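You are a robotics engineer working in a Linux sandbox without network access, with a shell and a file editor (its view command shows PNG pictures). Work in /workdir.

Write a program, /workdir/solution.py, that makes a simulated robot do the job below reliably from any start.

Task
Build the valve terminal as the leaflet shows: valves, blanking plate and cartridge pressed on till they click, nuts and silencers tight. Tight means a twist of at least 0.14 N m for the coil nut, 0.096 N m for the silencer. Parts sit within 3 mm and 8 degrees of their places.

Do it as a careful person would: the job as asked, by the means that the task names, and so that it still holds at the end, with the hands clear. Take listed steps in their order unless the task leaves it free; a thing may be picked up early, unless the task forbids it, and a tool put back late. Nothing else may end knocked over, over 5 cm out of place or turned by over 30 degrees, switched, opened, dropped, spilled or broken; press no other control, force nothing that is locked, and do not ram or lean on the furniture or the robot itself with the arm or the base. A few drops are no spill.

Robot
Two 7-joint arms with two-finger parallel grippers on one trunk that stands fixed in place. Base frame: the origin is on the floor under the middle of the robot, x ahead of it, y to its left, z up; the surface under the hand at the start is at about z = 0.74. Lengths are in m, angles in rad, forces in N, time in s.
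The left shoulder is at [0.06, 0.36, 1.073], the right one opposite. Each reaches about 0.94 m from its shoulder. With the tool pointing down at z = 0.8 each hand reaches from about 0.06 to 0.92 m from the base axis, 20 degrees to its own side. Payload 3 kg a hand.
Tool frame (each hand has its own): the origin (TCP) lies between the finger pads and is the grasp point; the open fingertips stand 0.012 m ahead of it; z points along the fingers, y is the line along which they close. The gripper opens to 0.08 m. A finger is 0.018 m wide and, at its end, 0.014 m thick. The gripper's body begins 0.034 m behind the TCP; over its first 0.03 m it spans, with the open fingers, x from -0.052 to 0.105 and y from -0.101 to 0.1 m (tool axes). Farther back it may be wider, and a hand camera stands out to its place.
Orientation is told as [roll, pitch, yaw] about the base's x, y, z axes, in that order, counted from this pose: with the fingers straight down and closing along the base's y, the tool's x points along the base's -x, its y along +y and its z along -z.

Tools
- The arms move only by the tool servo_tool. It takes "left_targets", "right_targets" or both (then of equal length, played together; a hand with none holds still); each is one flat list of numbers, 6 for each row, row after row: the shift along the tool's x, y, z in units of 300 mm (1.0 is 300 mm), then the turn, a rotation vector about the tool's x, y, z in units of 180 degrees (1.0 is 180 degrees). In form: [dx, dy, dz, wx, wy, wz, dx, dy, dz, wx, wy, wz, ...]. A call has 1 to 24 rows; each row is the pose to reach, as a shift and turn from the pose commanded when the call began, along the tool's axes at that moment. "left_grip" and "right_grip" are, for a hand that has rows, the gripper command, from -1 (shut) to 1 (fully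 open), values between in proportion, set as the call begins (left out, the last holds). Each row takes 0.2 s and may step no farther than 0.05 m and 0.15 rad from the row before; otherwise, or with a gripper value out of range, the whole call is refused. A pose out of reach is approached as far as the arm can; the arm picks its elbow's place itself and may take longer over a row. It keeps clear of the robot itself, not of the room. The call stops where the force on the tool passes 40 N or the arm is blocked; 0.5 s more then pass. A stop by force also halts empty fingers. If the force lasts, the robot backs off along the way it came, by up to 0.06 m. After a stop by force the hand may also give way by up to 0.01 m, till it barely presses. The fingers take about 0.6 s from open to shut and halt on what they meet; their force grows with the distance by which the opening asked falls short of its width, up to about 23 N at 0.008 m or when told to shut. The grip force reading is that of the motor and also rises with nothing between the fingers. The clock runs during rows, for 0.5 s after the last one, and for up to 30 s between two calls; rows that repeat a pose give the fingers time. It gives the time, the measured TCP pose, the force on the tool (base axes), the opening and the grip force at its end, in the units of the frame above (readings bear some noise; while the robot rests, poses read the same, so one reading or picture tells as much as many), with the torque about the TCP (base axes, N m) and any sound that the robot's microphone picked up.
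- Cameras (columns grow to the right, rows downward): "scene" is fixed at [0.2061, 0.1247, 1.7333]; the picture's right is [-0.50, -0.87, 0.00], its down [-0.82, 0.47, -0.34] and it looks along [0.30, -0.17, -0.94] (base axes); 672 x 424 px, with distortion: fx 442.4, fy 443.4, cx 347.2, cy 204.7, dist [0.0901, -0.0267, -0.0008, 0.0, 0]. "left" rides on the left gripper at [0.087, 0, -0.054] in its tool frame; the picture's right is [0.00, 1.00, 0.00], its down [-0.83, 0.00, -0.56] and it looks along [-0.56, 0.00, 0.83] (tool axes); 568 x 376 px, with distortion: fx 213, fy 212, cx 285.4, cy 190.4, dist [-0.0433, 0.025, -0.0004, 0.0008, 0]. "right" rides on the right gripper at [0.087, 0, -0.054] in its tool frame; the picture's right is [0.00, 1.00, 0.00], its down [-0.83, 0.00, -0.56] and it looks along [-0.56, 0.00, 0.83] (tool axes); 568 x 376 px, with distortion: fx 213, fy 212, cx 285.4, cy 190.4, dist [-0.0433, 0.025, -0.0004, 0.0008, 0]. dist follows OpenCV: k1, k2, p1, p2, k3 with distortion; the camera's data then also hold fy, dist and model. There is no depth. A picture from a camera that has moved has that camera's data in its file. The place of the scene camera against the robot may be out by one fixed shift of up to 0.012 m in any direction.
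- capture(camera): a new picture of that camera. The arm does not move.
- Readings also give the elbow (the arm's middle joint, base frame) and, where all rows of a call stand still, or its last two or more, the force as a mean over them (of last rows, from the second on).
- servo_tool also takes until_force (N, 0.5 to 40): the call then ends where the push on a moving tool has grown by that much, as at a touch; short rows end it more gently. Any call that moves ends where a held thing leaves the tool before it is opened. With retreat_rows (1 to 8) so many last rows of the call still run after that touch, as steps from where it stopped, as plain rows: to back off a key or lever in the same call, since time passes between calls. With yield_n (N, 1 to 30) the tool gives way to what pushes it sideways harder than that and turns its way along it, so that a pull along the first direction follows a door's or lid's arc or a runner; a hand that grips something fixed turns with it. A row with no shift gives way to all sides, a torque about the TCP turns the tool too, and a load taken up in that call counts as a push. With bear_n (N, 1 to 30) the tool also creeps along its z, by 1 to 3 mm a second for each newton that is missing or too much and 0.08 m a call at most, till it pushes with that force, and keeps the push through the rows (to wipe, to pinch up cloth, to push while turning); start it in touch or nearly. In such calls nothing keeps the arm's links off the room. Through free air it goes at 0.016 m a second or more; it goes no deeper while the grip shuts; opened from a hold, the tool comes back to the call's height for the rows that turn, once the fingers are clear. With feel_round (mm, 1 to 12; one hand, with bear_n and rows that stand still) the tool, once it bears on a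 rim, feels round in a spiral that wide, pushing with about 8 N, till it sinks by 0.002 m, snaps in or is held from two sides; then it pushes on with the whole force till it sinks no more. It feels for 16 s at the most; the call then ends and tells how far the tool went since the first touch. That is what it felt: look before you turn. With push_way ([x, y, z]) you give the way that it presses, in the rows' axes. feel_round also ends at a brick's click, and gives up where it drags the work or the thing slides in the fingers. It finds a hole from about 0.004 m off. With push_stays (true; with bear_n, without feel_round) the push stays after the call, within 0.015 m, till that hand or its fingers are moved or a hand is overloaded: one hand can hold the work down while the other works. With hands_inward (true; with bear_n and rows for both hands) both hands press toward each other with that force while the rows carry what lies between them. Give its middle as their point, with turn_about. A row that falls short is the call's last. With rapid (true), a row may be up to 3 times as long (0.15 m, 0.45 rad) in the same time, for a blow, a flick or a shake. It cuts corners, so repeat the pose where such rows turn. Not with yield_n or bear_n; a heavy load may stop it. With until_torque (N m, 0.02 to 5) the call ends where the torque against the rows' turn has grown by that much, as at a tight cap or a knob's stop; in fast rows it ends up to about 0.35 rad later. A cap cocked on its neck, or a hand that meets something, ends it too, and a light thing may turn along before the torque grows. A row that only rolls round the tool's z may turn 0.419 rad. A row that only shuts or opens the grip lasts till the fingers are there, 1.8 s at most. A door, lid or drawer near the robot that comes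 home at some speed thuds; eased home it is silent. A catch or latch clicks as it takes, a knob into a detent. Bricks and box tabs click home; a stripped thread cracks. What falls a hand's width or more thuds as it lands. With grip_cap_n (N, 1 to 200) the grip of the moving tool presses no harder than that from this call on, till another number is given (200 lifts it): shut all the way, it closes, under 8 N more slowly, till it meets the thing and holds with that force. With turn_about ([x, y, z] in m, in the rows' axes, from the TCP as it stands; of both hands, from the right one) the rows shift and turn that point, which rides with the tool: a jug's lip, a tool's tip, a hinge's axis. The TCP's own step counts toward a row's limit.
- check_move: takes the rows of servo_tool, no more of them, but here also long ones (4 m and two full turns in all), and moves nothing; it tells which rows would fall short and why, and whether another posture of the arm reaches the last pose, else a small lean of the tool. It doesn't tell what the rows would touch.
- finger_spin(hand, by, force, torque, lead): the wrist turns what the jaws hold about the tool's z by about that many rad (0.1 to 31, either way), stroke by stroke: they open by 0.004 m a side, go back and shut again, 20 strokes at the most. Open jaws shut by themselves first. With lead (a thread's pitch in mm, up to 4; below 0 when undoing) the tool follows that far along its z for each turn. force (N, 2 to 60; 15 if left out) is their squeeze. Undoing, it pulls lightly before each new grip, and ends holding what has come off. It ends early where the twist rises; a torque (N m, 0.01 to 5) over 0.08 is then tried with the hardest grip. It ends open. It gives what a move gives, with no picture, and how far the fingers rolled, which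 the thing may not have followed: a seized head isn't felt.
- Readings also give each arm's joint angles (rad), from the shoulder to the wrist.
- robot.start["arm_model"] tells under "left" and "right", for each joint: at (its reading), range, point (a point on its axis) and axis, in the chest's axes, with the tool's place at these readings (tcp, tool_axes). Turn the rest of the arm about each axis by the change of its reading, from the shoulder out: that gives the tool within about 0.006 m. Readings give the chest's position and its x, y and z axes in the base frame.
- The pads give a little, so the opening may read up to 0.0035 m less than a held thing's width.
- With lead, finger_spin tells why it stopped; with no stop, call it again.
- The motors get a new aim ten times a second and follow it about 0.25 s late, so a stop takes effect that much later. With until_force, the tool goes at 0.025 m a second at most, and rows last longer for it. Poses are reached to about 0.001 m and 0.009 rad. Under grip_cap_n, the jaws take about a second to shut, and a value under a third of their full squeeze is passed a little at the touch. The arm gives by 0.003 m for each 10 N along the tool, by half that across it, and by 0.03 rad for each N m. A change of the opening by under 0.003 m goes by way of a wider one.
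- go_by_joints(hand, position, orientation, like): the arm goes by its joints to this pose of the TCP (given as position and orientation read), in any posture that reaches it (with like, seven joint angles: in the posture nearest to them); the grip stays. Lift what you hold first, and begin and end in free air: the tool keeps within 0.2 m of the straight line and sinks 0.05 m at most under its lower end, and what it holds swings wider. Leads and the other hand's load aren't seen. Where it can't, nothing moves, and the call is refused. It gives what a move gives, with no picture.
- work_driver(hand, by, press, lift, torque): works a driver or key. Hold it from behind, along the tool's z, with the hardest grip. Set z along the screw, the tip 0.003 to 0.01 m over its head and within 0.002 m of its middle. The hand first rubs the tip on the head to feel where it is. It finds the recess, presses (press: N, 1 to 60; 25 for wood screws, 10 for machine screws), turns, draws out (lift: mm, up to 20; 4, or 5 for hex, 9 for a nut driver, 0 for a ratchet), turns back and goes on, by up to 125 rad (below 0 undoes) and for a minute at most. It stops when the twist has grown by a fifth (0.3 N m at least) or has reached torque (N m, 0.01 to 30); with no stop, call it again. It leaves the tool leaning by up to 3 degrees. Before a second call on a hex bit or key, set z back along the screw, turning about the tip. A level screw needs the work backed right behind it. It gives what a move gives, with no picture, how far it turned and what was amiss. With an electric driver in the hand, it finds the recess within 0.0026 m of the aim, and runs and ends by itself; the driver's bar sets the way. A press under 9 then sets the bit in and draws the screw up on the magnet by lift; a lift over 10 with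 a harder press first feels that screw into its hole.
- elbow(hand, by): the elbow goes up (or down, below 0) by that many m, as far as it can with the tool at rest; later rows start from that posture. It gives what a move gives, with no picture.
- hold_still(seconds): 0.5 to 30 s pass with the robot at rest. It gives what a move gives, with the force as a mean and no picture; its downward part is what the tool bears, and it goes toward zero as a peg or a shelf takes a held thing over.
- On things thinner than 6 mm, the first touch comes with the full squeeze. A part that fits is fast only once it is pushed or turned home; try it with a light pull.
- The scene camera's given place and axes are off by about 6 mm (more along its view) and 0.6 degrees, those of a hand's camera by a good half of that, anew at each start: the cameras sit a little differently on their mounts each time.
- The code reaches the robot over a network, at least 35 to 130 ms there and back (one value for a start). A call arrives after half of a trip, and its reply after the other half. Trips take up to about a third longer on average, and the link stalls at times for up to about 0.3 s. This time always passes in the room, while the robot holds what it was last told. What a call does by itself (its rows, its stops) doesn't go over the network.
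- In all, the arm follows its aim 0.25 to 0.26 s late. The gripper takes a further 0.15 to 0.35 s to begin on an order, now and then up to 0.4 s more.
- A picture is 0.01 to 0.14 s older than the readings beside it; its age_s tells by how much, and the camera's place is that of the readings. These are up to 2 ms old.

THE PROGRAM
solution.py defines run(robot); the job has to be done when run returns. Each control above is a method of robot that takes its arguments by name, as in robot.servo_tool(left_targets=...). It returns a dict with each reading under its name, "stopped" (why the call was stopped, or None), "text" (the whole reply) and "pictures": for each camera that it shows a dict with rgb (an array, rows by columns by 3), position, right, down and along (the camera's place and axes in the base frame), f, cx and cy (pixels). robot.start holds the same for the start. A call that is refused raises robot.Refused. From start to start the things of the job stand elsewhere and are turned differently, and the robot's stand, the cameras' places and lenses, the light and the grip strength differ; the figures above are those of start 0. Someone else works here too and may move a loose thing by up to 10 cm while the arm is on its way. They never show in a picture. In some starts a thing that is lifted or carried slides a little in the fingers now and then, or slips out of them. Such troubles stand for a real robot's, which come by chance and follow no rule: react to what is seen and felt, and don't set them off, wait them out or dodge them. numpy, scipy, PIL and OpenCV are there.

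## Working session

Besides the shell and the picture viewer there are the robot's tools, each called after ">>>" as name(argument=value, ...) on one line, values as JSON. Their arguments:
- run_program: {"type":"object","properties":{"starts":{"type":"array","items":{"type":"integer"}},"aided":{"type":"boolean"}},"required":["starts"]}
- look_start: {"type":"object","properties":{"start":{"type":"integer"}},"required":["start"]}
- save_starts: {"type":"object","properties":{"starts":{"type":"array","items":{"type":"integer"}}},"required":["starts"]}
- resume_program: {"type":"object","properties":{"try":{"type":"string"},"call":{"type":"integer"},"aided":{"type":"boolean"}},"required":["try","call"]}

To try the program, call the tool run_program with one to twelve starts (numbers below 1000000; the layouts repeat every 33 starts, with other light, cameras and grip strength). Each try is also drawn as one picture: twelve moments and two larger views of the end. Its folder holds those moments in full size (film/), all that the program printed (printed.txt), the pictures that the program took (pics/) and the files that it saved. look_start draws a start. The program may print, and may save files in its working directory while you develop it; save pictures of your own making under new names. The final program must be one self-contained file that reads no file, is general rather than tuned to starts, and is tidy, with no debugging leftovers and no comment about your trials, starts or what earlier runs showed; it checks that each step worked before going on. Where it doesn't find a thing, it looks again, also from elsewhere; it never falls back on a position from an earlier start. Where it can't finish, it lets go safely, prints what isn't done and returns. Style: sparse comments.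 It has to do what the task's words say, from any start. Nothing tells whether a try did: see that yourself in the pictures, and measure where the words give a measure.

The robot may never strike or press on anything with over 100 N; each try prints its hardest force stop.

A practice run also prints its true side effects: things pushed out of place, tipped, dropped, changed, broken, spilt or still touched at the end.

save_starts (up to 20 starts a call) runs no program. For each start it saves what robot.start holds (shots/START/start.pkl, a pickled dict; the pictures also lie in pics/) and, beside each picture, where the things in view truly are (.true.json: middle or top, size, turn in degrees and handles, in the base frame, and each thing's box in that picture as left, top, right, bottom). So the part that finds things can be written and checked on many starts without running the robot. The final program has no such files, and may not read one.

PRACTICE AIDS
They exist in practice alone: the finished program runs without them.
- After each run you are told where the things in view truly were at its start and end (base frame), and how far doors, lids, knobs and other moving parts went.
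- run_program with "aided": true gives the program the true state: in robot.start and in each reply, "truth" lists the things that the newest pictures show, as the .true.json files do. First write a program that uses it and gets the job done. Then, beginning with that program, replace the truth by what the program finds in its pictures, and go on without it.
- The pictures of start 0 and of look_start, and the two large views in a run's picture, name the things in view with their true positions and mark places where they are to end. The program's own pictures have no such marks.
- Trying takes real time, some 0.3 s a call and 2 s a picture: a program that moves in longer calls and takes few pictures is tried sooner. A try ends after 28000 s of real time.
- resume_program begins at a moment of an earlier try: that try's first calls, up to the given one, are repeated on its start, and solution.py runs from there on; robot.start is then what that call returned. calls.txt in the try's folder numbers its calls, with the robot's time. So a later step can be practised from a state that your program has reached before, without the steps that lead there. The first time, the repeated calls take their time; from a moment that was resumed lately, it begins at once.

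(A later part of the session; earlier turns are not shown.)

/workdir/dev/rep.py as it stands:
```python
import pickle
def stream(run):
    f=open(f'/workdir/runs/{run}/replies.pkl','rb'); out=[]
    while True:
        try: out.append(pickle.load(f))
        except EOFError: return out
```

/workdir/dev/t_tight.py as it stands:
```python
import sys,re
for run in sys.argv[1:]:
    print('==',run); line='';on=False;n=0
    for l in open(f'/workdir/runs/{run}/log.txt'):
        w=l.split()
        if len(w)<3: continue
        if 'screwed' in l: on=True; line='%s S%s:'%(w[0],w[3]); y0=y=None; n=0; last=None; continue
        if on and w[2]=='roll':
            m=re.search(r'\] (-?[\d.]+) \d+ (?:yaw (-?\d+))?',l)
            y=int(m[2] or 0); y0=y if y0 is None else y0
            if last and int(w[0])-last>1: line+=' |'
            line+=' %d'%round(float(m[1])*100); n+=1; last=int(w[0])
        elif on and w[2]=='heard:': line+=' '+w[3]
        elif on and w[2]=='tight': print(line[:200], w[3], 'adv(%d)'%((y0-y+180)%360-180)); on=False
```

>>> run_program(starts=[2013,2014,2015,2016,2017,2018,2019,2020,2021,2022,2023], aided=true)

```text
start 2013: the program ran to its end; ended at 1178 s after 729 calls; force stops 0; side effects: none; picture: runs/033_start2013/film.png
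truly, at the start (base frame, m): solenoid coil middle [0.425, -0.143, 0.76], turned 59.0 degrees; solenoid coil middle [0.544, -0.06, 0.764], turned -165.0 degrees; solenoid coil middle [0.646, -0.156, 0.764], turned -178.0 degrees; red valve middle [0.451, 0.047, 0.781], turned 138.0 degrees; yellow valve middle [0.486, 0.226, 0.781], turned 150.0 degrees; green valve middle [0.745, 0.002, 0.781], turned -89.0 degrees; coil nut middle [0.452, 0.153, 0.754], turned -134.0 degrees; coil nut middle [0.495, 0.107, 0.754], turned 41.0 degrees; coil nut middle [0.739, 0.13, 0.754], turned -66.0 degrees; blanking plate middle [0.691, 0.297, 0.755], turned -113.0 degrees; silencer middle [0.57, 0.162, 0.766], turned 8.0 degrees; silencer middle [0.77, -0.212, 0.766], turned 6.0 degrees; supply cartridge middle [0.497, -0.099, 0.763], turned 83.0 degrees; lab shirt middle [0.557, 0.491, 0.79]; wash basket middle [0.671, 0.485, 0.77], turned 90.0 degrees; lab shirt middle [0.777, 0.492, 0.79]
truly, at the end (base frame, m): solenoid coil middle [0.675, -0.015, 0.826], turned -92.0 degrees; solenoid coil middle [0.676, 0.035, 0.826], turned -93.0 degrees; solenoid coil middle [0.676, 0.085, 0.826], turned -92.0 degrees; red valve middle [0.663, 0.085, 0.819], turned -92.0 degrees; yellow valve middle [0.663, 0.035, 0.819], turned -92.0 degrees; green valve middle [0.663, -0.015, 0.819], turned -92.0 degrees; coil nut middle [0.669, 0.085, 0.848], turned 90.0 degrees; coil nut middle [0.669, 0.035, 0.848], turned -52.0 degrees; coil nut middle [0.669, -0.015, 0.848], turned 12.0 degrees; blanking plate middle [0.663, -0.065, 0.795], turned -90.0 degrees; silencer middle [0.608, 0.072, 0.798], turned 151.0 degrees; silencer middle [0.608, -0.052, 0.798], turned 27.0 degrees;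 supply cartridge middle [0.608, 0.01, 0.795], turned 131.0 degrees; lab shirt middle [0.557, 0.491, 0.79]; folded lab shirt middle [0.605, -0.444, 0.769], turned -89.0 degrees; lab shirt middle [0.777, 0.492, 0.79]
Mishap: the red valve slipped out of the fingers.
The valve terminal is built.
sim 1178 s, cpu 45 s, 729 calls

start 2014: the program ran to its end; ended at 1233 s after 693 calls; force stops 0; side effects: none; picture: runs/033_start2014/film.png
truly, at the start (base frame, m): solenoid coil middle [0.608, -0.061, 0.764], turned -158.0 degrees; solenoid coil middle [0.669, -0.186, 0.764], turned 172.0 degrees; solenoid coil middle [0.53, -0.15, 0.761], turned 129.0 degrees; red valve middle [0.588, 0.277, 0.781], turned 0.0 degrees; yellow valve middle [0.661, 0.232, 0.781], turned -16.0 degrees; green valve middle [0.535, 0.301, 0.777], turned -171.0 degrees; coil nut middle [0.551, -0.014, 0.754], turned -115.0 degrees; coil nut middle [0.748, -0.216, 0.754], turned 54.0 degrees; coil nut middle [0.661, 0.307, 0.746], turned 36.0 degrees; blanking plate middle [0.641, 0.123, 0.756], turned -30.0 degrees; silencer middle [0.566, 0.16, 0.766], turned 170.0 degrees; silencer middle [0.694, -0.24, 0.766], turned -160.0 degrees; supply cartridge middle [0.593, -0.144, 0.763], turned -110.0 degrees; lab shirt middle [0.657, 0.491, 0.79]; valve manifold middle [0.741, 0.01, 0.77], turned -90.0 degrees; valve kit board middle [0.706, 0.01, 0.748], turned -90.0 degrees
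truly, at the end (base frame, m): solenoid coil middle [0.775, 0.085, 0.826], turned -92.0 degrees; solenoid coil middle [0.776, 0.035, 0.826], turned -93.0 degrees; solenoid coil middle [0.776, -0.016, 0.826], turned -93.0 degrees; red valve middle [0.763, 0.085, 0.819], turned -92.0 degrees; yellow valve middle [0.763, 0.035, 0.819], turned -92.0 degrees; green valve middle [0.763, -0.015, 0.819], turned -92.0 degrees; coil nut middle [0.769, 0.085, 0.848], turned 27.0 degrees; coil nut middle [0.769, 0.035, 0.848], turned 122.0 degrees; coil nut middle [0.769, -0.015, 0.848], turned -28.0 degrees; blanking plate middle [0.763, -0.065, 0.795], turned -90.0 degrees; silencer middle [0.708, 0.072, 0.798], turned -95.0 degrees; silencer middle [0.708, -0.052, 0.798], turned -95.0 degrees; supply cartridge middle [0.708, 0.01, 0.795], turned -108.0 degrees; lab shirt middle [0.657, 0.491, 0.79]; folded lab shirt middle [0.705, -0.444, 0.769], turned -89.0 degrees; folded lab shirt middle [0.722, -0.439, 0.749], turned -91.0 degrees
The valve terminal is built.
sim 1233 s, cpu 51 s, 693 calls

start 2015: the program ran to its end; ended at 1138 s after 686 calls; force stops 0; side effects: none; picture: runs/033_start2015/film.png
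truly, at the start (base frame, m): solenoid coil middle [0.449, -0.172, 0.764], turned 166.0 degrees; solenoid coil middle [0.33, -0.098, 0.762], turned -133.0 degrees; solenoid coil middle [0.534, -0.289, 0.764], turned -93.0 degrees; red valve middle [0.412, 0.083, 0.781], turned 98.0 degrees; yellow valve middle [0.38, -0.177, 0.781], turned -134.0 degrees; green valve middle [0.414, 0.024, 0.781], turned 5.0 degrees; coil nut middle [0.353, 0.073, 0.754], turned 142.0 degrees; coil nut middle [0.507, 0.116, 0.754], turned 156.0 degrees; coil nut middle [0.654, -0.164, 0.754], turned 84.0 degrees; blanking plate middle [0.587, 0.177, 0.756], turned 158.0 degrees; silencer middle [0.365, 0.158, 0.766], turned -86.0 degrees; silencer middle [0.654, -0.255, 0.766], turned -70.0 degrees; supply cartridge middle [0.665, -0.106, 0.763], turned -128.0 degrees; lab shirt middle [0.457, 0.391, 0.79]; valve manifold middle [0.541, -0.09, 0.77], turned -90.0 degrees; valve kit leaflet middle [0.82, -0.079, 0.873], turned -87.0 degrees
truly, at the end (base frame, m): solenoid coil middle [0.576, -0.065, 0.826], turned -92.0 degrees; solenoid coil middle [0.576, -0.116, 0.826], turned -94.0 degrees; solenoid coil middle [0.576, -0.016, 0.826], turned -92.0 degrees; red valve middle [0.563, -0.015, 0.819], turned -92.0 degrees; yellow valve middle [0.563, -0.065, 0.819], turned -92.0 degrees; green valve middle [0.563, -0.115, 0.819], turned -92.0 degrees; coil nut middle [0.569, -0.015, 0.848], turned 21.0 degrees; coil nut middle [0.569, -0.065, 0.848], turned -56.0 degrees; coil nut middle [0.569, -0.115, 0.848], turned -91.0 degrees; blanking plate middle [0.563, -0.165, 0.795], turned -90.0 degrees; silencer middle [0.508, -0.152, 0.798], turned 163.0 degrees; silencer middle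 [0.508, -0.028, 0.798], turned -56.0 degrees; supply cartridge middle [0.508, -0.09, 0.795], turned 101.0 degrees; lab shirt middle [0.677, 0.391, 0.79]; folded lab shirt middle [0.505, -0.544, 0.769], turned -89.0 degrees; wash basket middle [0.571, 0.385, 0.77], turned 90.0 degrees
The valve terminal is built.
sim 1138 s, cpu 46 s, 686 calls

start 2016: the program ran to its end; ended at 1294 s after 790 calls; force stops 0; side effects: none; picture: runs/033_start2016/film.png
truly, at the start (base frame, m): solenoid coil middle [0.738, -0.268, 0.764], turned 159.0 degrees; solenoid coil middle [0.644, -0.231, 0.764], turned -21.0 degrees; solenoid coil middle [0.459, -0.099, 0.753], turned 84.0 degrees; red valve middle [0.499, 0.11, 0.781], turned -46.0 degrees; yellow valve middle [0.786, -0.016, 0.781], turned 11.0 degrees; green valve middle [0.772, 0.214, 0.781], turned -108.0 degrees; coil nut middle [0.687, 0.234, 0.754], turned -57.0 degrees; coil nut middle [0.661, 0.174, 0.754], turned 87.0 degrees; coil nut middle [0.586, -0.087, 0.754], turned -36.0 degrees; blanking plate middle [0.524, 0.186, 0.756], turned -145.0 degrees; silencer middle [0.575, 0.127, 0.766], turned -6.0 degrees; silencer middle [0.793, -0.153, 0.766], turned 51.0 degrees; supply cartridge middle [0.514, -0.168, 0.763], turned -144.0 degrees; lab shirt middle [0.607, 0.441, 0.79]; folded lab shirt middle [0.655, -0.494, 0.769], turned -89.0 degrees; folded lab shirt middle [0.672, -0.489, 0.749], turned -91.0 degrees
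truly, at the end (base frame, m): solenoid coil middle [0.725, -0.015, 0.826], turned -92.0 degrees; solenoid coil middle [0.726, 0.035, 0.826], turned -93.0 degrees; solenoid coil middle [0.726, -0.065, 0.826], turned -91.0 degrees; red valve middle [0.713, 0.035, 0.819], turned -92.0 degrees; yellow valve middle [0.713, -0.015, 0.819], turned -92.0 degrees; green valve middle [0.713, -0.065, 0.819], turned -92.0 degrees; coil nut middle [0.719, -0.065, 0.848], turned -100.0 degrees; coil nut middle [0.719, -0.015, 0.848], turned -85.0 degrees; coil nut middle [0.719, 0.035, 0.848], turned 38.0 degrees; blanking plate middle [0.713, -0.115, 0.795], turned -91.0 degrees; silencer middle [0.658, 0.023, 0.798], turned 152.0 degrees; silencer middle [0.658, -0.101, 0.798], turned 71.0 degrees; supply cartridge middle [0.658, -0.039, 0.795], turned -142.0 degrees; lab shirt middle [0.607, 0.441, 0.79]; folded lab shirt middle [0.655, -0.494, 0.769], turned -89.0 degrees; folded lab shirt middle [0.672, -0.489, 0.749], turned -91.0 degrees
Mishap: the blanking plate slipped out of the fingers.
The valve terminal is built.
sim 1294 s, cpu 43 s, 790 calls

start 2017: the program ran to its end; ended at 1200 s after 738 calls; force stops 0; side effects: none; picture: runs/033_start2017/film.png
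truly, at the start (base frame, m): solenoid coil middle [0.617, -0.023, 0.764], turned -176.0 degrees; solenoid coil middle [0.386, -0.191, 0.764], turned -116.0 degrees; solenoid coil middle [0.38, -0.274, 0.764], turned -123.0 degrees; red valve middle [0.395, -0.081, 0.781], turned 162.0 degrees; yellow valve middle [0.376, 0.019, 0.781], turned 96.0 degrees; green valve middle [0.296, -0.033, 0.781], turned 25.0 degrees; coil nut middle [0.316, -0.197, 0.754], turned -151.0 degrees; coil nut middle [0.441, 0.23, 0.754], turned -155.0 degrees; coil nut middle [0.524, -0.275, 0.754], turned 154.0 degrees; blanking plate middle [0.28, 0.156, 0.754], turned -80.0 degrees; silencer middle [0.301, 0.202, 0.766], turned -122.0 degrees; silencer middle [0.301, -0.284, 0.766], turned 83.0 degrees; supply cartridge middle [0.265, -0.116, 0.756], turned -115.0 degrees; valve manifold middle [0.491, -0.04, 0.77], turned -90.0 degrees; valve kit board middle [0.456, -0.04, 0.748], turned -90.0 degrees; lab shirt middle [0.407, 0.441, 0.79]
truly, at the end (base frame, m): solenoid coil middle [0.525, -0.065, 0.826], turned -94.0 degrees; solenoid coil middle [0.526, 0.034, 0.826], turned -93.0 degrees; solenoid coil middle [0.526, -0.016, 0.826], turned -90.0 degrees; red valve middle [0.513, 0.035, 0.819], turned -92.0 degrees; yellow valve middle [0.513, -0.015, 0.819], turned -92.0 degrees; green valve middle [0.513, -0.065, 0.819], turned -92.0 degrees; coil nut middle [0.519, -0.015, 0.848], turned -123.0 degrees; coil nut middle [0.519, -0.065, 0.848], turned -46.0 degrees; coil nut middle [0.519, 0.035, 0.848], turned 78.0 degrees; blanking plate middle [0.513, -0.115, 0.795], turned -90.0 degrees; silencer middle [0.458, -0.102, 0.798], turned 124.0 degrees; silencer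 middle [0.458, 0.022, 0.798], turned 111.0 degrees; supply cartridge middle [0.458, -0.04, 0.795], turned -29.0 degrees; lab shirt middle [0.627, 0.441, 0.79]; wash basket middle [0.521, 0.435, 0.77], turned 90.0 degrees; folded lab shirt middle [0.455, -0.494, 0.769], turned -89.0 degrees
Mishap: the cartridge slipped out of the fingers.
The valve terminal is built.
sim 1200 s, cpu 51 s, 738 calls

start 2018: the program ran to its end; ended at 1222 s after 715 calls; force stops 0; side effects: none; picture: runs/033_start2018/film.png
truly, at the start (base frame, m): solenoid coil middle [0.855, -0.313, 0.764], turned 143.0 degrees; solenoid coil middle [0.679, -0.326, 0.764], turned 40.0 degrees; solenoid coil middle [0.854, -0.088, 0.764], turned -134.0 degrees; red valve middle [0.585, -0.122, 0.781], turned -17.0 degrees; yellow valve middle [0.665, 0.203, 0.778], turned 152.0 degrees; green valve middle [0.85, 0.09, 0.781], turned 110.0 degrees; coil nut middle [0.773, 0.13, 0.754], turned 131.0 degrees; coil nut middle [0.528, 0.087, 0.746], turned 47.0 degrees; coil nut middle [0.563, -0.265, 0.754], turned 46.0 degrees; blanking plate middle [0.574, 0.025, 0.756], turned -94.0 degrees; silencer middle [0.833, 0.046, 0.766], turned -95.0 degrees; silencer middle [0.654, -0.196, 0.766], turned -54.0 degrees; supply cartridge middle [0.527, -0.179, 0.756], turned 74.0 degrees; lab shirt middle [0.657, 0.391, 0.79]; folded lab shirt middle [0.705, -0.544, 0.769], turned -89.0 degrees; folded lab shirt middle [0.722, -0.539, 0.749], turned -91.0 degrees
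truly, at the end (base frame, m): solenoid coil middle [0.777, -0.116, 0.826], turned -93.0 degrees; solenoid coil middle [0.776, -0.065, 0.826], turned -93.0 degrees; solenoid coil middle [0.776, -0.015, 0.826], turned -93.0 degrees; red valve middle [0.763, -0.015, 0.819], turned -92.0 degrees; yellow valve middle [0.763, -0.065, 0.819], turned -92.0 degrees; green valve middle [0.763, -0.115, 0.819], turned -92.0 degrees; coil nut middle [0.769, -0.065, 0.848], turned 91.0 degrees; coil nut middle [0.769, -0.115, 0.848], turned -174.0 degrees; coil nut middle [0.769, -0.015, 0.848], turned -121.0 degrees; blanking plate middle [0.763, -0.165, 0.795], turned -90.0 degrees; silencer middle [0.708, -0.152, 0.798], turned -27.0 degrees; silencer middle [0.708, -0.028, 0.798], turned 129.0 degrees; supply cartridge middle [0.708, -0.09, 0.795], turned 73.0 degrees; lab shirt middle [0.657, 0.391, 0.79]; folded lab shirt middle [0.705, -0.544, 0.769], turned -89.0 degrees; folded lab shirt middle [0.722, -0.539, 0.749], turned -91.0 degrees
The valve terminal is built.
sim 1222 s, cpu 51 s, 715 calls

start 2019: the program ran to its end; ended at 1289 s after 806 calls; force stops 0; side effects: none; picture: runs/033_start2019/film.png
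truly, at the start (base frame, m): solenoid coil middle [0.687, -0.189, 0.764], turned 24.0 degrees; solenoid coil middle [0.593, -0.204, 0.764], turned -155.0 degrees; solenoid coil middle [0.512, -0.136, 0.764], turned -80.0 degrees; red valve middle [0.692, 0.237, 0.781], turned 140.0 degrees; yellow valve middle [0.504, 0.286, 0.781], turned 60.0 degrees; green valve middle [0.494, -0.013, 0.781], turned 74.0 degrees; coil nut middle [0.577, 0.124, 0.754], turned -143.0 degrees; coil nut middle [0.738, -0.199, 0.754], turned 16.0 degrees; coil nut middle [0.809, 0.111, 0.754], turned 142.0 degrees; blanking plate middle [0.482, 0.154, 0.754], turned 128.0 degrees; silencer middle [0.627, 0.309, 0.749], turned -180.0 degrees; silencer middle [0.566, -0.081, 0.766], turned -76.0 degrees; supply cartridge middle [0.785, -0.207, 0.763], turned -51.0 degrees; lab shirt middle [0.607, 0.492, 0.79]; valve manifold middle [0.691, 0.01, 0.77], turned -90.0 degrees; valve kit board middle [0.656, 0.01, 0.748], turned -90.0 degrees
truly, at the end (base frame, m): solenoid coil middle [0.726, 0.034, 0.826], turned -92.0 degrees; solenoid coil middle [0.725, -0.016, 0.826], turned -93.0 degrees; solenoid coil middle [0.726, 0.085, 0.826], turned -92.0 degrees; red valve middle [0.713, 0.085, 0.819], turned -92.0 degrees; yellow valve middle [0.713, 0.035, 0.819], turned -92.0 degrees; green valve middle [0.713, -0.015, 0.819], turned -92.0 degrees; coil nut middle [0.719, 0.085, 0.848], turned -8.0 degrees; coil nut middle [0.719, 0.035, 0.848], turned -83.0 degrees; coil nut middle [0.719, -0.015, 0.848], turned -148.0 degrees; blanking plate middle [0.713, -0.065, 0.795], turned -90.0 degrees; silencer middle [0.658, -0.052, 0.798], turned -83.0 degrees; silencer middle [0.658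, 0.072, 0.798], turned -33.0 degrees; supply cartridge middle [0.658, 0.01, 0.795], turned -66.0 degrees; lab shirt middle [0.607, 0.492, 0.79]; folded lab shirt middle [0.655, -0.444, 0.769], turned -89.0 degrees; folded lab shirt middle [0.672, -0.439, 0.749], turned -91.0 degrees
Mishap: the fingers missed the blanking plate.
The valve terminal is built.
sim 1289 s, cpu 49 s, 806 calls

start 2020: the program ran to its end; ended at 1132 s after 660 calls; force stops 0; side effects: none; picture: runs/033_start2020/film.png
truly, at the start (base frame, m): solenoid coil middle [0.591, -0.313, 0.764], turned 137.0 degrees; solenoid coil middle [0.687, -0.097, 0.764], turned -68.0 degrees; solenoid coil middle [0.404, -0.305, 0.764], turned -129.0 degrees; red valve middle [0.403, 0.127, 0.781], turned -18.0 degrees; yellow valve middle [0.347, -0.136, 0.753], turned -3.0 degrees; green valve middle [0.438, -0.133, 0.781], turned 5.0 degrees; coil nut middle [0.504, 0.023, 0.754], turned 100.0 degrees; coil nut middle [0.495, -0.155, 0.754], turned 115.0 degrees; coil nut middle [0.705, 0.078, 0.754], turned 124.0 degrees; blanking plate middle [0.394, -0.206, 0.756], turned -132.0 degrees; silencer middle [0.622, 0.13, 0.766], turned 61.0 degrees; silencer middle [0.531, -0.264, 0.766], turned -52.0 degrees; supply cartridge middle [0.674, -0.318, 0.763], turned -175.0 degrees; valve manifold middle [0.591, -0.09, 0.77], turned -90.0 degrees; valve kit board middle [0.556, -0.09, 0.748], turned -90.0 degrees; valve kit leaflet middle [0.871, -0.104, 0.873], turned -80.0 degrees
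truly, at the end (base frame, m): solenoid coil middle [0.626, -0.115, 0.826], turned -93.0 degrees; solenoid coil middle [0.626, -0.016, 0.826], turned -95.0 degrees; solenoid coil middle [0.626, -0.066, 0.826], turned -93.0 degrees; red valve middle [0.613, -0.015, 0.819], turned -92.0 degrees; yellow valve middle [0.613, -0.065, 0.819], turned -92.0 degrees; green valve middle [0.613, -0.115, 0.819], turned -92.0 degrees; coil nut middle [0.619, -0.065, 0.848], turned -61.0 degrees; coil nut middle [0.619, -0.015, 0.848], turned -42.0 degrees; coil nut middle [0.619, -0.115, 0.848], turned -61.0 degrees; blanking plate middle [0.613, -0.165, 0.795], turned -90.0 degrees; silencer middle [0.558, -0.152, 0.798], turned 111.0 degrees; silencer middle [0.558, -0.028, 0.798], turned 152.0 degrees; supply cartridge middle [0.558, -0.09, 0.795], turned -133.0 degrees; lab shirt middle [0.727, 0.391, 0.79]; lab shirt middle [0.507, 0.391, 0.79]; folded lab shirt middle [0.555, -0.544, 0.769], turned -89.0 degrees
Mishap: the left hand did not get through.
The valve terminal is built.
sim 1132 s, cpu 41 s, 660 calls

start 2021: the program ran to its end; ended at 1723 s after 984 calls; force stops 0; side effects: none; picture: runs/033_start2021/film.png
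truly, at the start (base frame, m): solenoid coil middle [0.668, -0.155, 0.764], turned -90.0 degrees; solenoid coil middle [0.905, -0.219, 0.764], turned 159.0 degrees; solenoid coil middle [0.6, 0.044, 0.764], turned -46.0 degrees; red valve middle [0.681, 0.272, 0.781], turned -153.0 degrees; yellow valve middle [0.638, -0.091, 0.781], turned 27.0 degrees; green valve middle [0.796, 0.282, 0.781], turned 94.0 degrees; coil nut middle [0.752, -0.173, 0.754], turned 148.0 degrees; coil nut middle [0.706, -0.021, 0.754], turned 157.0 degrees; coil nut middle [0.598, -0.174, 0.754], turned -30.0 degrees; blanking plate middle [0.605, 0.147, 0.756], turned -95.0 degrees; silencer middle [0.569, 0.303, 0.759], turned -119.0 degrees; silencer middle [0.596, -0.219, 0.766], turned -126.0 degrees; supply cartridge middle [0.714, -0.209, 0.763], turned -14.0 degrees; folded lab shirt middle [0.755, -0.444, 0.769], turned -89.0 degrees; folded lab shirt middle [0.772, -0.439, 0.749], turned -91.0 degrees; lab shirt middle [0.707, 0.491, 0.79]
truly, at the end (base frame, m): solenoid coil middle [0.826, 0.035, 0.826], turned -91.0 degrees; solenoid coil middle [0.826, -0.015, 0.826], turned -92.0 degrees; solenoid coil middle [0.826, 0.084, 0.826], turned -92.0 degrees; red valve middle [0.813, 0.085, 0.819], turned -92.0 degrees; yellow valve middle [0.813, 0.035, 0.819], turned -92.0 degrees; green valve middle [0.813, -0.015, 0.819], turned -92.0 degrees; coil nut middle [0.819, -0.015, 0.848], turned -76.0 degrees; coil nut middle [0.819, 0.085, 0.848], turned -132.0 degrees; coil nut middle [0.819, 0.035, 0.848], turned -21.0 degrees; blanking plate middle [0.813, -0.065, 0.795], turned -89.0 degrees; silencer middle [0.758, 0.072, 0.798], turned -142.0 degrees; silencer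 middle [0.758, -0.052, 0.798], turned 97.0 degrees; supply cartridge middle [0.758, 0.01, 0.795], turned 11.0 degrees; lab shirt middle [0.707, 0.491, 0.79]; folded lab shirt middle [0.755, -0.444, 0.769], turned -89.0 degrees; folded lab shirt middle [0.772, -0.439, 0.749], turned -91.0 degrees
The valve terminal is built.
sim 1723 s, cpu 50 s, 984 calls

start 2022: the program ran to its end; ended at 1378 s after 832 calls; force stops 0; side effects: none; picture: runs/033_start2022/film.png
truly, at the start (base frame, m): solenoid coil middle [0.528, -0.042, 0.761], turned 57.0 degrees; solenoid coil middle [0.522, -0.123, 0.76], turned 22.0 degrees; solenoid coil middle [0.843, -0.222, 0.764], turned 55.0 degrees; red valve middle [0.819, 0.219, 0.781], turned 78.0 degrees; yellow valve middle [0.839, 0.133, 0.781], turned -130.0 degrees; green valve middle [0.675, 0.228, 0.781], turned -34.0 degrees; coil nut middle [0.684, 0.305, 0.746], turned 117.0 degrees; coil nut middle [0.651, 0.089, 0.754], turned -91.0 degrees; coil nut middle [0.686, -0.144, 0.754], turned 102.0 degrees; blanking plate middle [0.565, 0.245, 0.756], turned -10.0 degrees; silencer middle [0.729, 0.178, 0.766], turned -55.0 degrees; silencer middle [0.563, 0.08, 0.766], turned -34.0 degrees; supply cartridge middle [0.776, -0.189, 0.763], turned 106.0 degrees; lab shirt middle [0.657, 0.491, 0.79]; folded lab shirt middle [0.705, -0.444, 0.769], turned -89.0 degrees; folded lab shirt middle [0.722, -0.439, 0.749], turned -91.0 degrees
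truly, at the end (base frame, m): solenoid coil middle [0.775, 0.084, 0.826], turned -93.0 degrees; solenoid coil middle [0.775, 0.035, 0.826], turned -92.0 degrees; solenoid coil middle [0.775, -0.016, 0.826], turned -92.0 degrees; red valve middle [0.763, 0.085, 0.819], turned -92.0 degrees; yellow valve middle [0.763, 0.035, 0.819], turned -92.0 degrees; green valve middle [0.763, -0.015, 0.819], turned -92.0 degrees; coil nut middle [0.769, -0.015, 0.848], turned 1.0 degrees; coil nut middle [0.769, 0.085, 0.848], turned -34.0 degrees; coil nut middle [0.769, 0.035, 0.848], turned -160.0 degrees; blanking plate middle [0.763, -0.065, 0.795], turned -90.0 degrees; silencer middle [0.708, -0.052, 0.798], turned 60.0 degrees; silencer middle [0.708, 0.072, 0.798], turned 83.0 degrees; supply cartridge middle [0.708, 0.01, 0.795], turned 129.0 degrees; lab shirt middle [0.657, 0.491, 0.79]; folded lab shirt middle [0.705, -0.444, 0.769], turned -89.0 degrees; folded lab shirt middle [0.722, -0.439, 0.749], turned -91.0 degrees
The valve terminal is built.
sim 1378 s, cpu 51 s, 832 calls

start 2023: the program ran to its end; ended at 1085 s after 647 calls; force stops 0; side effects: none; picture: runs/033_start2023/film.png
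truly, at the start (base frame, m): solenoid coil middle [0.737, -0.173, 0.764], turned -57.0 degrees; solenoid coil middle [0.428, -0.093, 0.761], turned 105.0 degrees; solenoid coil middle [0.579, -0.172, 0.764], turned 28.0 degrees; red valve middle [0.594, 0.291, 0.781], turned -46.0 degrees; yellow valve middle [0.513, 0.327, 0.781], turned 162.0 degrees; green valve middle [0.721, 0.258, 0.781], turned 31.0 degrees; coil nut middle [0.462, 0.22, 0.754], turned 68.0 degrees; coil nut middle [0.663, -0.104, 0.754], turned -135.0 degrees; coil nut middle [0.458, -0.178, 0.754], turned 103.0 degrees; blanking plate middle [0.491, -0.024, 0.756], turned -20.0 degrees; silencer middle [0.547, 0.052, 0.766], turned -173.0 degrees; silencer middle [0.416, 0.024, 0.759], turned 146.0 degrees; supply cartridge middle [0.458, 0.084, 0.763], turned -110.0 degrees; folded lab shirt middle [0.605, -0.394, 0.769], turned -89.0 degrees; folded lab shirt middle [0.622, -0.389, 0.749], turned -91.0 degrees; valve manifold middle [0.641, 0.06, 0.77], turned -90.0 degrees
truly, at the end (base frame, m): solenoid coil middle [0.676, 0.035, 0.826], turned -92.0 degrees; solenoid coil middle [0.676, 0.084, 0.826], turned -92.0 degrees; solenoid coil middle [0.676, 0.135, 0.826], turned -93.0 degrees; red valve middle [0.663, 0.135, 0.819], turned -92.0 degrees; yellow valve middle [0.663, 0.085, 0.819], turned -92.0 degrees; green valve middle [0.663, 0.035, 0.819], turned -92.0 degrees; coil nut middle [0.669, 0.085, 0.848], turned -58.0 degrees; coil nut middle [0.669, 0.035, 0.848], turned 116.0 degrees; coil nut middle [0.669, 0.135, 0.848], turned 28.0 degrees; blanking plate middle [0.663, -0.015, 0.795], turned -91.0 degrees; silencer middle [0.608, -0.002, 0.798], turned -171.0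 degrees; silencer middle [0.608, 0.122, 0.798], turned -115.0 degrees; supply cartridge middle [0.608, 0.06, 0.795], turned -125.0 degrees; lab shirt middle [0.557, 0.541, 0.79]; folded lab shirt middle [0.605, -0.394, 0.769], turned -89.0 degrees; lab shirt middle [0.777, 0.542, 0.79]
The valve terminal is built.
sim 1085 s, cpu 42 s, 647 calls
```

```bash
cd /workdir; python3 dev/t_tight.py $(cd runs; ls -d 033*) | cut -c1-190; cat dev/t_total.py
```

```text
== 033_start2013
227 S6.01: 8 12 16 7 9 18 19 11 12 7 9 13 18 12 | 8 17 16 16 13 13 19 19 True adv(16)
326 S6.02: 6 12 17 13 11 14 17 20 16 9 9 12 13 5 | 11 9 12 19 12 15 19 True adv(14)
431 S6.01: 8 9 15 19 16 13 12 14 20 14 9 2 15 18 | 16 13 9 11 19 True adv(7)
621 S3.00: 8 16 21 14 12 9 15 18 True adv(8)
710 S2.97: 11 17 23 18 7 16 19 True adv(2)
== 033_start2014
254 S6.02: 8 12 18 18 18 18 27 24 30 True adv(19)
333 S6.02: 4 17 18 21 23 30 29 True adv(17)
428 S6.02: 9 12 16 8 11 22 23 14 15 31 True adv(11)
595 S2.95: 13 8 25 17 8 14 23 True adv(9)
669 S2.97: 17 21 16 25 29 21 12 True adv(0)
== 033_start2015
237 S6.01: 11 15 18 14 9 13 17 18 10 20 20 19 14 8 | 13 16 29 True adv(14)
327 S6.02: 6 20 18 18 13 13 21 24 15 15 11 13 22 True adv(9)
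413 S6.01: 12 8 15 24 18 25 22 True adv(13)
572 S2.97: 4 5 10 14 17 12 10 7 21 17 True adv(15)
663 S2.98: 10 13 14 13 9 16 20 18 True adv(8)
== 033_start2016
227 S6.06: 3 13 7 4 4 13 7 11 7 5 8 10 14 7 | 4 6 14 6 7 9 13 14 7 7 8 15 8 8 | 5 5 11 11 8 12 9 16 12 8 6 13 10 4 | 8 2 10 10 7 5 10 17 True adv(10)
361 S6.03: 11 7 4 5 2 11 2 -2 10 14 17 15 9 5 | 10 17 17 7 3 9 10 10 8 11 15 7 6 6 True adv(9)
468 S6.04: 5 10 18 13 12 7 1 8 8 10 7 8 16 20 | 15 12 10 13 12 12 3 1 11 12 11 9 13 14 | 8 5 11 16 13 True adv(11)
662 S3.03: 6 14 8 3 6 13 18 16 7 1 8 11 10 | 3 9 9 9 9 0 11 16 True adv(8)
753 S2.99: 0 14 3 16 12 3 7 15 9 6 1 9 10 | 8 3 13 18 True adv(5)
== 033_start2017
213 S6.01: 11 14 11 21 18 23 15 15 16 19 24 True adv(14)
296 S6.02: 11 20 28 20 21 18 27 True adv(9)
375 S6.01: 9 12 11 21 18 21 26 True adv(17)
551 S2.98: 11 17 22 12 23 20 16 True adv(5)
715 S2.99: 15 25 19 12 19 26 25 True adv(3)
== 033_start2018
264 S6.02: 10 13 21 13 12 18 9 19 14 20 23 25 True adv(13)
358 S6.02: 6 8 16 27 20 18 6 14 22 17 12 19 22 True adv(18)
450 S6.01: 3 17 22 13 14 16 19 19 14 22 19 21 True adv(14)
605 S2.99: 17 8 13 19 15 13 14 15 16 True adv(0)
694 S2.97: 9 14 17 17 28 20 17 True adv(14)
== 033_start2019
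258 S6.01: pop 7 9 14 12 14 10 14 23 21 10 7 13 10 12 | 15 3 11 18 13 7 8 18 15 True adv(12)
367 S6.02: 11 13 22 20 16 12 7 7 15 11 6 10 20 True adv(10)
457 S6.02: 9 7 15 15 17 12 12 7 15 13 14 11 13 15 | 13 13 9 11 22 22 10 10 6 14 11 4 15 17 True adv(14)
632 S3.04: 4 10 20 21 16 13 10 True adv(8)
786 S3.01: 7 16 17 10 6 16 17 True adv(4)
== 033_start2020
221 S6.02: 12 12 6 22 19 25 12 5 10 8 13 16 13 27 True adv(13)
313 S6.02: 9 10 15 18 19 4 14 20 21 11 4 11 21 True adv(8)
403 S6.02: 10 13 20 17 16 10 20 22 21 12 9 16 17 True adv(6)
541 S3.00: 12 8 14 16 9 5 16 14 10 8 9 14 12 | 15 5 20 True adv(0)
635 S2.98: 10 17 20 12 8 14 13 15 19 True adv(15)
== 033_start2021
290 S6.04: 12 15 10 13 13 7 16 17 18 13 8 14 16 15 | 12 6 6 17 13 13 10 16 19 13 12 9 16 14 True adv(13)
467 S6.23: 16 15 6 8 6 20 14 8 16 16 16 10 7 7 | 13 9 11 8 9 9 15 12 11 15 20 12 10 8 | 16 12 12 8 10 True adv(3)
659 S6.16: 14 19 19 13 7 8 16 10 12 10 19 17 13 11 | 12 15 19 14 True adv(4)
849 S2.99: 6 3 11 11 14 6 14 15 3 9 6 13 13 | 5 6 13 14 11 7 10 17 True adv(6)
955 S2.97: 11 9 14 6 8 17 18 12 7 10 | 12 18 True adv(2)
== 033_start2022
256 S6.02: 4 10 13 7 8 14 15 15 13 16 20 12 15 5 | 13 19 12 12 7 -2 16 14 13 10 12 23 True adv(15)
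367 S6.02: 3 9 13 17 14 11 11 17 23 21 14 8 12 15 | 23 True adv(17)
486 S6.02: 2 8 11 18 19 8 12 5 15 14 12 13 15 18 | 18 9 9 12 20 14 8 7 11 True adv(17)
660 S3.04: 6 7 8 14 11 5 15 14 12 12 12 17 16 | 14 6 6 True adv(17)
805 S3.00: 4 11 9 13 19 15 12 7 9 18 12 10 17 True adv(15)
== 033_start2023
222 S6.01: 12 17 19 11 16 23 21 17 18 18 29 True adv(14)
308 S6.01: 8 12 17 14 15 18 18 19 32 27 22 True adv(13)
401 S6.01: 10 16 10 16 30 27 21 True adv(12)
539 S3.03: 10 10 18 16 13 22 27 True adv(11)
628 S3.02: 11 26 16 5 18 24 27 True adv(4)
import sys,re; sys.path.insert(0,'/workdir/dev')
from rep import stream
import numpy as np
out={'coil nut':[],'silencer':[]}
for run in sys.argv[1:]:
    S=stream(run); L=[l.split() for l in open(f'/workdir/runs/{run}/log.txt')]; raw=open(f'/workdir/runs/{run}/log.txt').read().splitlines()
    for w,l in zip(L,raw):
        if len(w)<3: continue
        if w[2]=='plan': kind='coil nut' if 'coil nut' in l else 'silencer'
        if w[2]=='grip': f=float(w[5])
        if w[2]=='touch': t=int(w[0])
        if w[2]=='tight':
            n=int(w[0]); h='left' if 'left_targets' in S[n][1] else 'right'; p=np.array(S[n][2][h+'_position'])
            def near(i,test): return min((x for x in S[i][2]['truth'] if test(x['name'])),key=lambda x:np.linalg.norm((np.array(x['centre'])-p)[:2]))['yaw']
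            a=near(t,lambda s:s==kind)-near(n+1,lambda s:s==kind)
            if kind=='coil nut': a-=near(t,lambda s:s.endswith('valve'))-near(n+1,lambda s:s.endswith('valve'))
            top=[float(x) for x in re.search(r'\[(.*)\]',l)[1].split()]
            out[kind].append((round(f),round((a+180)%360-180),round(100*np.mean(top[-3:])),int(w[4])))
for k,v in out.items():
    print(k)
    for f in sorted({x[0]//3*3 for x in v}): print(' grip',f,' '.join('%d°/%d(%d)'%x[1:] for x in v if x[0]//3*3==f))
```

```bash
cd /workdir && grep -B5 -A6 "astray" runs/033_start2020/log.txt | cut -c1-220 | head -40; grep -B3 -A4 "missed" runs/033_start2019/log.txt | cut -c1-200
```

```text
  49  102.1 berth right [-0.1   0.06 -0.27  1.8   0.01  1.29 -0.37] [ 0.01 -0.48  0.4 ]
  54  113.8 grip 9.00 7.90 35.90 [ 0.26 -0.03  0.03]
  57  120.2 load yellow valve 0.61 1.15 [  0.2    0.03   0.35  -0.36  -0.73 -15.47] true-believed [-0.7 -0.3 -0.4] yaw -1/-1 tilt 8/8
  58  124.0 down 0.85
  60  126.3 plan yellow valve None 0 left 0.58 [-134.37  169.4    11.83] 0.00 0.00 [22. 25. 38.]
  63  131.8 astray 114.01 [ 0.38  0.51 -0.01  2.01 -2.47 -0.57  2.09] [0.46 0.08 0.86] time_s: 131.8
left_position: [0.4602, 0.0836, 0.8566]
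left_orientation: [-0.232, -0.292, -0.824]
left_wrist_force: [0.8, -0.1, 0.6]
left_ft_torque: [-0.01, 0.01, -0.02]
left_width: 0.0178
left_finger_force: 0.1
left_joint angles: [0.377, 0.508, -0.01, 2.011, -2.471, -0.567, 2.093]
left_elbow: [0.269
  63  131.8 PRINT Mishap: the left hand did not get through.
  64  133.0 plan yellow valve None 0 left 0.58 [-134.37  169.4    11.83] 0.00 0.00 [22. 25. 38.]
  66  134.9 astray 541.31 [ 0.39  0.47 -0.04  2.03 -2.46 -0.57  2.09] [0.46 0.09 0.87] time_s: 134.9
left_position: [0.4605, 0.0866, 0.8685]
left_orientation: [-0.222, -0.302, -0.817]
left_wrist_force: [-0.8, -0.7, 0.0]
left_ft_torque: [-0.01, -0.02, 0.01]
left_width: 0.0271
left_finger_force: 0.1
  97  168.4 plan blanking plate None 0 right 3.32 [-125.57   39.53    7.92] 0.00 7.50 [ 22. -75.  38.]
  98  173.3 berth left [-0.44  0.05  0.21  1.81 -0.01  1.28 -0.23] [-0.07  0.48  0.4 ]
 103  183.8 grip 43.40 0.00 23.50 [-0.07  0.16  0.25]
 104  185.1 PRINT Mishap: the fingers missed the blanking plate.
 112  195.0 plan blanking plate 3.03 0 left 1.42 [-159.31   99.28    7.8 ] 0.00 0.00 [-125.   40.    0.]
 113  202.3 berth right [-0.06  0.05 -0.13  1.79  0.    1.29 -0.19] [-0.06 -0.48  0.4 ]
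 119  212.9 grip 25.40 25.50 29.50 [-0.04  0.09  0.09]
 121  215.1 load blanking plate 0.56 0.46 [-0.1   0.06 -0.34 -0.04 -0.42 -0.12] true-believed [ 0.1 -0.1  1.1] yaw 0/-0 tilt 0/0
```

```bash
cd /workdir && python3 dev/t_total.py $(cd runs; ls -d 033* 032* 023_start10{35,41,43,44,45,46,48,50,51,52,54,55} 021* 020*) 2>&1 | tail -22; grep " grip " runs/033_start2016/log.txt | tail -3; sed -n '/screwed 6.06/,+12p' runs/033_start2016/log.txt | cut -c1-150
```

```text
coil nut
 grip 18 13°/20(13)
 grip 21 15°/21(27) 16°/18(38) 13°/20(23) 15°/19(23) 14°/20(26) 15°/18(28) 14°/16(38) 15°/18(38) 14°/16(38) 14°/19(30) 14°/17(33) 15°/17(32) 14°/19(31) 14°/21(18) 14°/18(33) 14°/18(33) 13°/19(25) 12°/18(28) 13°/18(33) 12°/17(29) 14°/18(38) 14°/17(38) 13°/17(33) 13°/16(44) 13°/19(23) 14°/18(35) 15°/17(37) 14°/17(33) 15°/16(38) 16°/18(28) 17°/17(30) 14°/17(37) 15°/19(34) 14°/18(28)
 grip 24 16°/22(21) 16°/22(23) 16°/20(18) 14°/20(18) 16°/17(33) 14°/19(28) 14°/17(35) 14°/17(38) 14°/17(28) 16°/18(34) 16°/19(22) 16°/19(21) 16°/19(19) 15°/16(50) 13°/17(28) 13°/18(33) 16°/21(26) 14°/22(15) 16°/19(23)
 grip 27 17°/21(22) 15°/22(7) 16°/22(19) 15°/20(18) 15°/19(23) 15°/23(17) 18°/20(23) 15°/21(13) 18°/22(15) 19°/24(18) 18°/22(22) 17°/24(21) 17°/24(14) 17°/18(28) 18°/19(33) 17°/19(18)
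 grip 30 17°/22(15) 18°/22(13) 18°/24(12) 18°/23(10) 18°/25(16) 16°/18(33) 16°/20(23) 16°/21(20) 16°/20(23) 16°/24(9) 18°/23(12) 18°/24(13) 19°/22(12) 16°/21(23) 15°/21(13) 17°/20(28)
 grip 33 19°/25(8) 20°/23(18) 18°/25(7) 19°/26(8) 18°/25(7) 19°/24(7) 19°/25(9) 19°/24(7) 18°/22(7) 17°/25(11) 18°/23(17) 18°/22(13) 17°/24(7) 17°/21(13)
 grip 36 18°/22(12) 18°/25(7) 17°/22(7) 18°/21(13) 18°/22(13) 16°/23(13) 17°/25(7) 19°/23(18) 18°/24(13) 18°/24(16) 18°/21(13) 17°/25(16) 19°/25(14) 17°/23(7) 20°/24(11) 20°/23(11) 19°/25(7) 20°/23(7) 18°/25(14) 18°/21(13)
 grip 39 18°/24(7) 21°/26(7) 19°/23(7) 22°/26(11) 18°/26(8) 20°/28(11) 20°/27(7) 22°/27(7) 19°/27(7) 17°/27(9) 18°/24(7) 20°/26(13) 20°/24(7) 18°/25(7) 22°/32(7) 21°/27(9) 20°/27(7) 18°/25(10)
 grip 42 22°/26(7) 24°/33(7) 22°/27(7) 20°/24(11) 20°/27(11) 19°/26(7)
silencer
 grip 18 0°/18(7) 1°/19(8) 0°/16(18)
 grip 21 1°/17(16) 0°/18(10) 1°/17(9) 0°/16(19) -1°/16(16) -2°/14(24) 0°/16(16) 0°/17(11) 0°/15(21) -4°/16(17) 1°/16(23) -2°/16(16) -6°/15(21) 0°/16(21) -4°/20(7) 0°/16(21) -1°/16(19) 0°/19(13) -6°/16(17)
 grip 24 0°/16(30) 0°/20(10) 0°/16(7) 0°/16(16) 0°/17(7) 0°/14(31) -3°/17(19) 0°/18(8) -1°/20(7) 0°/17(21) 0°/16(16) -1°/18(13)
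 grip 27 0°/17(21) 0°/18(7) 0°/18(9) 0°/17(13) 0°/19(13) 0°/18(7) 0°/21(7) 0°/23(7) -1°/21(7) -1°/18(7) -1°/15(21) 0°/18(12)
 grip 30 0°/17(7) 0°/18(7) 0°/19(8) 0°/17(21) 1°/20(20) -1°/17(9) 0°/22(7) 0°/19(7) 0°/17(7)
 grip 33 0°/21(9) 1°/21(7) 0°/19(7) 0°/20(7) 0°/20(7) 0°/18(10) 0°/18(10) 1°/18(8)
 grip 36 0°/23(8) 0°/21(7) 1°/19(11) 0°/18(8) -1°/19(9) 1°/17(7) 0°/21(8) 0°/21(7) 0°/21(12) 0°/22(7) 0°/25(7) 0°/17(16) 0°/19(9)
 grip 39 0°/19(7) 0°/25(7) 1°/21(7) 1°/21(7) 0°/28(7) 0°/28(7) 0°/20(7) -1°/22(10) 0°/23(7) 1°/28(7) 0°/22(7) -1°/25(7)
 grip 42 0°/30(7) 0°/24(7) 1°/22(7) 0°/26(7)
 535  916.8 grip 15.60 15.30 23.70 [ 0.21 -0.12  0.05]
 550  942.4 grip 14.60 14.60 24.50 [ 0.15  0.1  -0.21]
 705 1162.6 grip 14.60 15.10 23.40 [0.07 0.14 0.3 ]
 227  443.2 screwed 6.06
 233  451.1 roll 0.09  [ 28.09  74.79 110.47] 20.80 [-0.8 -0.1 -0.5] 0.03 3 yaw 47
 234  452.2 roll 0.09  [ 27.99  74.99 110.47] 20.80 [ 0.6 -0.1 -1.1] 0.13 3 yaw 44
 235  453.9 roll 0.09  [ 27.69  74.89 110.57] 20.70 [-0.7  0.8  0.1] 0.07 3 yaw 42
 236  454.9 roll 0.09  [ 27.59  74.89 110.77] 21.10 [ 0.2 -1.4  0.3] 0.04 3 yaw 42
 237  456.0 roll 0.09  [ 27.59  74.89 110.97] 20.60 [ 0.2 -0.4  0.1] 0.04 3 yaw 42
 238  457.0 roll 0.09  [ 27.59  74.79 111.17] 21.20 [ 0.4 -0.2  0.7] 0.13 3 yaw 41
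 239  458.9 roll 0.09  [ 28.09  74.99 111.17] 21.00 [-0.2 -0.3  0.8] 0.07 3 yaw 41
 240  459.9 roll 0.09  [ 27.99  74.99 110.77] 21.10 [ 2.8  -1.09  2.91] 0.11 3 yaw 40
 241  460.9 roll 0.09  [ 27.69  75.19 110.57] 21.10 [ 0.8 -0.7  1.7] 0.07 3 yaw 40
 242  461.9 roll 0.09  [ 28.49  74.99 110.47] 21.00 [-0.9 -0.6  1.5] 0.05 3 yaw 41
 243  462.9 roll 0.09  [ 28.09  75.39 110.47] 20.90 [-0.3 -0.5  0.9] 0.08 3 yaw 40
 244  463.9 roll 0.08  [ 27.99  75.29 110.47] 20.80 [ 0.3 -0.8 -0.1] 0.10 3 yaw 40
```

```bash
cd /workdir && cat dev/t_twist.py | head -50; echo ------; cat dev/t_curve.py | head -30; ls runs | sed 's/_start/:/' | tr '\n' ' ' | cut -c1-900; for f in runs/017*/log.txt runs/018*/log.txt runs/019*/log.txt; do echo $f; tail -22 $f | cut -c1-150; done | head -80
```

```text
import sys, numpy as np
exec(open('dev/rep.py').read())
for run in sys.argv[1:]:
    s=stream(run); print('==',run); prev=None; line=''; key=None
    for i in range(2,len(s)):
        n,k,r=s[i]
        if isinstance(r,str) or not r.get('truth'): continue
        if 'until_torque' in k:
            h='left' if 'left_targets' in k else 'right'
            p=np.array(r[h+'_position'])
            def part(r):
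                c=[x for x in r['truth'] if x['name'] in('coil nut','silencer')]
                return min(c,key=lambda x:np.linalg.norm(np.array(x['centre'])-p),default=None)
            a,b=part(s[i-1][2]),part(r)
            if not a or not b: continue
            nk=(b['name'],round(b['centre'][1]*40))
            if nk!=key:
                if line: print(key[0],line)
                line=''; key=nk
            d=-((b['yaw']-a['yaw']+60)%360-60) if False else (a['yaw']-b['yaw']+30)%360-30
            if r['stopped'] or k['until_torque']>0.1: line+=' %.2f%s:%+.0f(%+.2f)'%(k['until_torque'],'T' if r['stopped'] else '',d,r[h+'_ft_torque'][2])
    if line: print(key[0],line)
------
import sys,re,collections; sys.path.insert(0,'/workdir/dev')
from rep import stream
import numpy as np
out={'coil nut':collections.defaultdict(list),'silencer':collections.defaultdict(list)}
for run in sys.argv[1:]:
    S=stream(run); raw=open(f'/workdir/runs/{run}/log.txt').read().splitlines(); on=False
    for l in raw:
        w=l.split()
        if len(w)<3: continue
        if w[2]=='plan': kind='coil nut' if 'coil nut' in l else 'silencer'
        if w[2]=='touch': t=int(w[0])
        if w[2]=='screwed': on=True; prev=None
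        if w[2]=='tight': on=False
        if on and w[2]=='roll':
            n=int(w[0]); h='left' if 'left_targets' in S[n][1] else 'right'; p=np.array(S[n][2][h+'_position'])
            def near(i,test): return min((x for x in S[i][2]['truth'] if test(x['name'])),key=lambda x:np.linalg.norm((np.array(x['centre'])-p)[:2]))['yaw']
            def ang(n):
                a=near(t,lambda s:s==kind)-near(n,lambda s:s==kind)
                if kind=='coil nut': a-=near(t,lambda s:s.endswith('valve'))-near(n,lambda s:s.endswith('valve'))
                return round((a+180)%360-180)
            a=ang(n); out[kind][a//2*2].append((S[n][2][h+'_ft_torque'][2],a-ang(n-1)))
for k,v in out.items():
    print(k)
    for a in sorted(v):
        x=np.array(v[a]); m=x[x[:,1]>=2,0]
        if len(x)>3: print('  %3d n=%3d p50 %.2f p90 %.2f | advancing n=%2d mean %.3f'%(a,len(x),*np.percentile(x[:,0],[50,90]),len(m),m.mean() if len(m) else 0))
002:1 004:4 005:37 006:70 007:25 008:58 009:58 010:58 011:124 011:157 011:91 012:190 012:223 012:256 012:289 012:322 012:355 012:388 012:421 012:454 012:487 013:0 013:1 013:18 013:19 013:2 013:3 013:30 013:4 013:5 013:6 013:7 013:8 014:25 014:27 015:1 015:14 015:18 015:21 015:23 015:25 015:3 015:4 015:5 015:6 015:7 015:8 016:10 016:11 016:12 016:13 016:15 016:16 016:17 016:18 016:19 016:20 016:22 016:9 017:17 018:12 018:15 018:17 018:18 018:20 018:24 018:26 018:28 018:29 018:4 018:5 018:9 019:12 019:15 019:17 019:18 019:20 019:4 019:5 019:9 020:0 020:13 020:2 020:20 020:21 020:24 020:26 020:28 020:29 020:30 020:31 020:32 021:13 021:14 021:15 021:19 021:24 021:26 021:3 021:30 021:5 021:8 022:1023 022:1024 022:1025 022:1027 022:1029 022:1030 022:1032 022:1033 022:1034 022:1035 022:1039 022:1040 023:1035 023:1041 023:1043 023:1044 023:1045 023:1046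 023:1048 023:1050 023:1051 023:1052 023:10
runs/017*/log.txt
runs/018_start12/log.txt
    plan = self.next_plan(step)
  File "solution.py", line 1659, in next_plan
    rescue, parts = self.rescue_plan(), [part for part in self.loose if part.kind is step.kind]
                    ~~~~~~~~~~~~~~~~^^
  File "solution.py", line 1635, in rescue_plan
    last = max(k for k, step in enumerate(todo) if step.kind is part.kind)
ValueError: max() iterable argument is empty

  23   35.9 PRINT CRASH t, LEAFLET))
  File "solution.py", line 1765, in persist
    if (step in self.fitted or self.place(step)) and self.fasten(step):
                               ~~~~~~~~~~^^^^^^
  File "solution.py", line 1702, in place
    plan = self.next_plan(step)
  File "solution.py", line 1659, in next_plan
    rescue, parts = self.rescue_plan(), [part for part in self.loose if part.kind is step.kind]
                    ~~~~~~~~~~~~~~~~^^
  File "solution.py", line 1635, in rescue_plan
    last = max(k for k, step in enumerate(todo) if step.kind is part.kind)
ValueError: max() iterable argument is empty

  23   35.9 PRINT sim 36 s, cpu 31 s, 23 calls
runs/018_start15/log.txt
    plan = self.next_plan(step)
  File "solution.py", line 1659, in next_plan
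    rescue, parts = self.rescue_plan(), [part for part in self.loose if part.kind is step.kind]
                    ~~~~~~~~~~~~~~~~^^
  File "solution.py", line 1635, in rescue_plan
    last = max(k for k, step in enumerate(todo) if step.kind is part.kind)
ValueError: max() iterable argument is empty

  22   32.0 PRINT CRASH t, LEAFLET))
  File "solution.py", line 1765, in persist
    if (step in self.fitted or self.place(step)) and self.fasten(step):
                               ~~~~~~~~~~^^^^^^
  File "solution.py", line 1702, in place
    plan = self.next_plan(step)
  File "solution.py", line 1659, in next_plan
    rescue, parts = self.rescue_plan(), [part for part in self.loose if part.kind is step.kind]
                    ~~~~~~~~~~~~~~~~^^
  File "solution.py", line 1635, in rescue_plan
    last = max(k for k, step in enumerate(todo) if step.kind is part.kind)
ValueError: max() iterable argument is empty

  22   32.0 PRINT sim 32 s, cpu 36 s, 22 calls
runs/018_start17/log.txt
    plan = self.next_plan(step)
  File "solution.py", line 1659, in next_plan
    rescue, parts = self.rescue_plan(), [part for part in self.loose if part.kind is step.kind]
                    ~~~~~~~~~~~~~~~~^^
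  File "solution.py", line 1635, in rescue_plan
    last = max(k for k, step in enumerate(todo) if step.kind is part.kind)
ValueError: max() iterable argument is empty

  22   31.4 PRINT CRASH t, LEAFLET))
  File "solution.py", line 1765, in persist
    if (step in self.fitted or self.place(step)) and self.fasten(step):
                               ~~~~~~~~~~^^^^^^
  File "solution.py", line 1702, in place
    plan = self.next_plan(step)
  File "solution.py", line 1659, in next_plan
    rescue, parts = self.rescue_plan(), [part for part in self.loose if part.kind is step.kind]
                    ~~~~~~~~~~~~~~~~^^
  File "solution.py", line 1635, in rescue_plan
    last = max(k for k, step in enumerate(todo) if step.kind is part.kind)
ValueError: max() iterable argument is empty

  22   31.4 PRINT sim 31 s, cpu 35 s, 22 calls
runs/018_start18/log.txt
    plan = self.next_plan(step)
  File "solution.py", line 1659, in next_plan
    rescue, parts = self.rescue_plan(), [part for part in self.loose if part.kind is step.kind]
                    ~~~~~~~~~~~~~~~~^^
  File "solution.py", line 1635, in rescue_plan
    last = max(k for k, step in enumerate(todo) if step.kind is part.kind)
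ValueError: max() iterable argument is empty

  23   35.0 PRINT CRASH t, LEAFLET))tail: cannot open 'runs/017*/log.txt' for reading: No such file or directory
```

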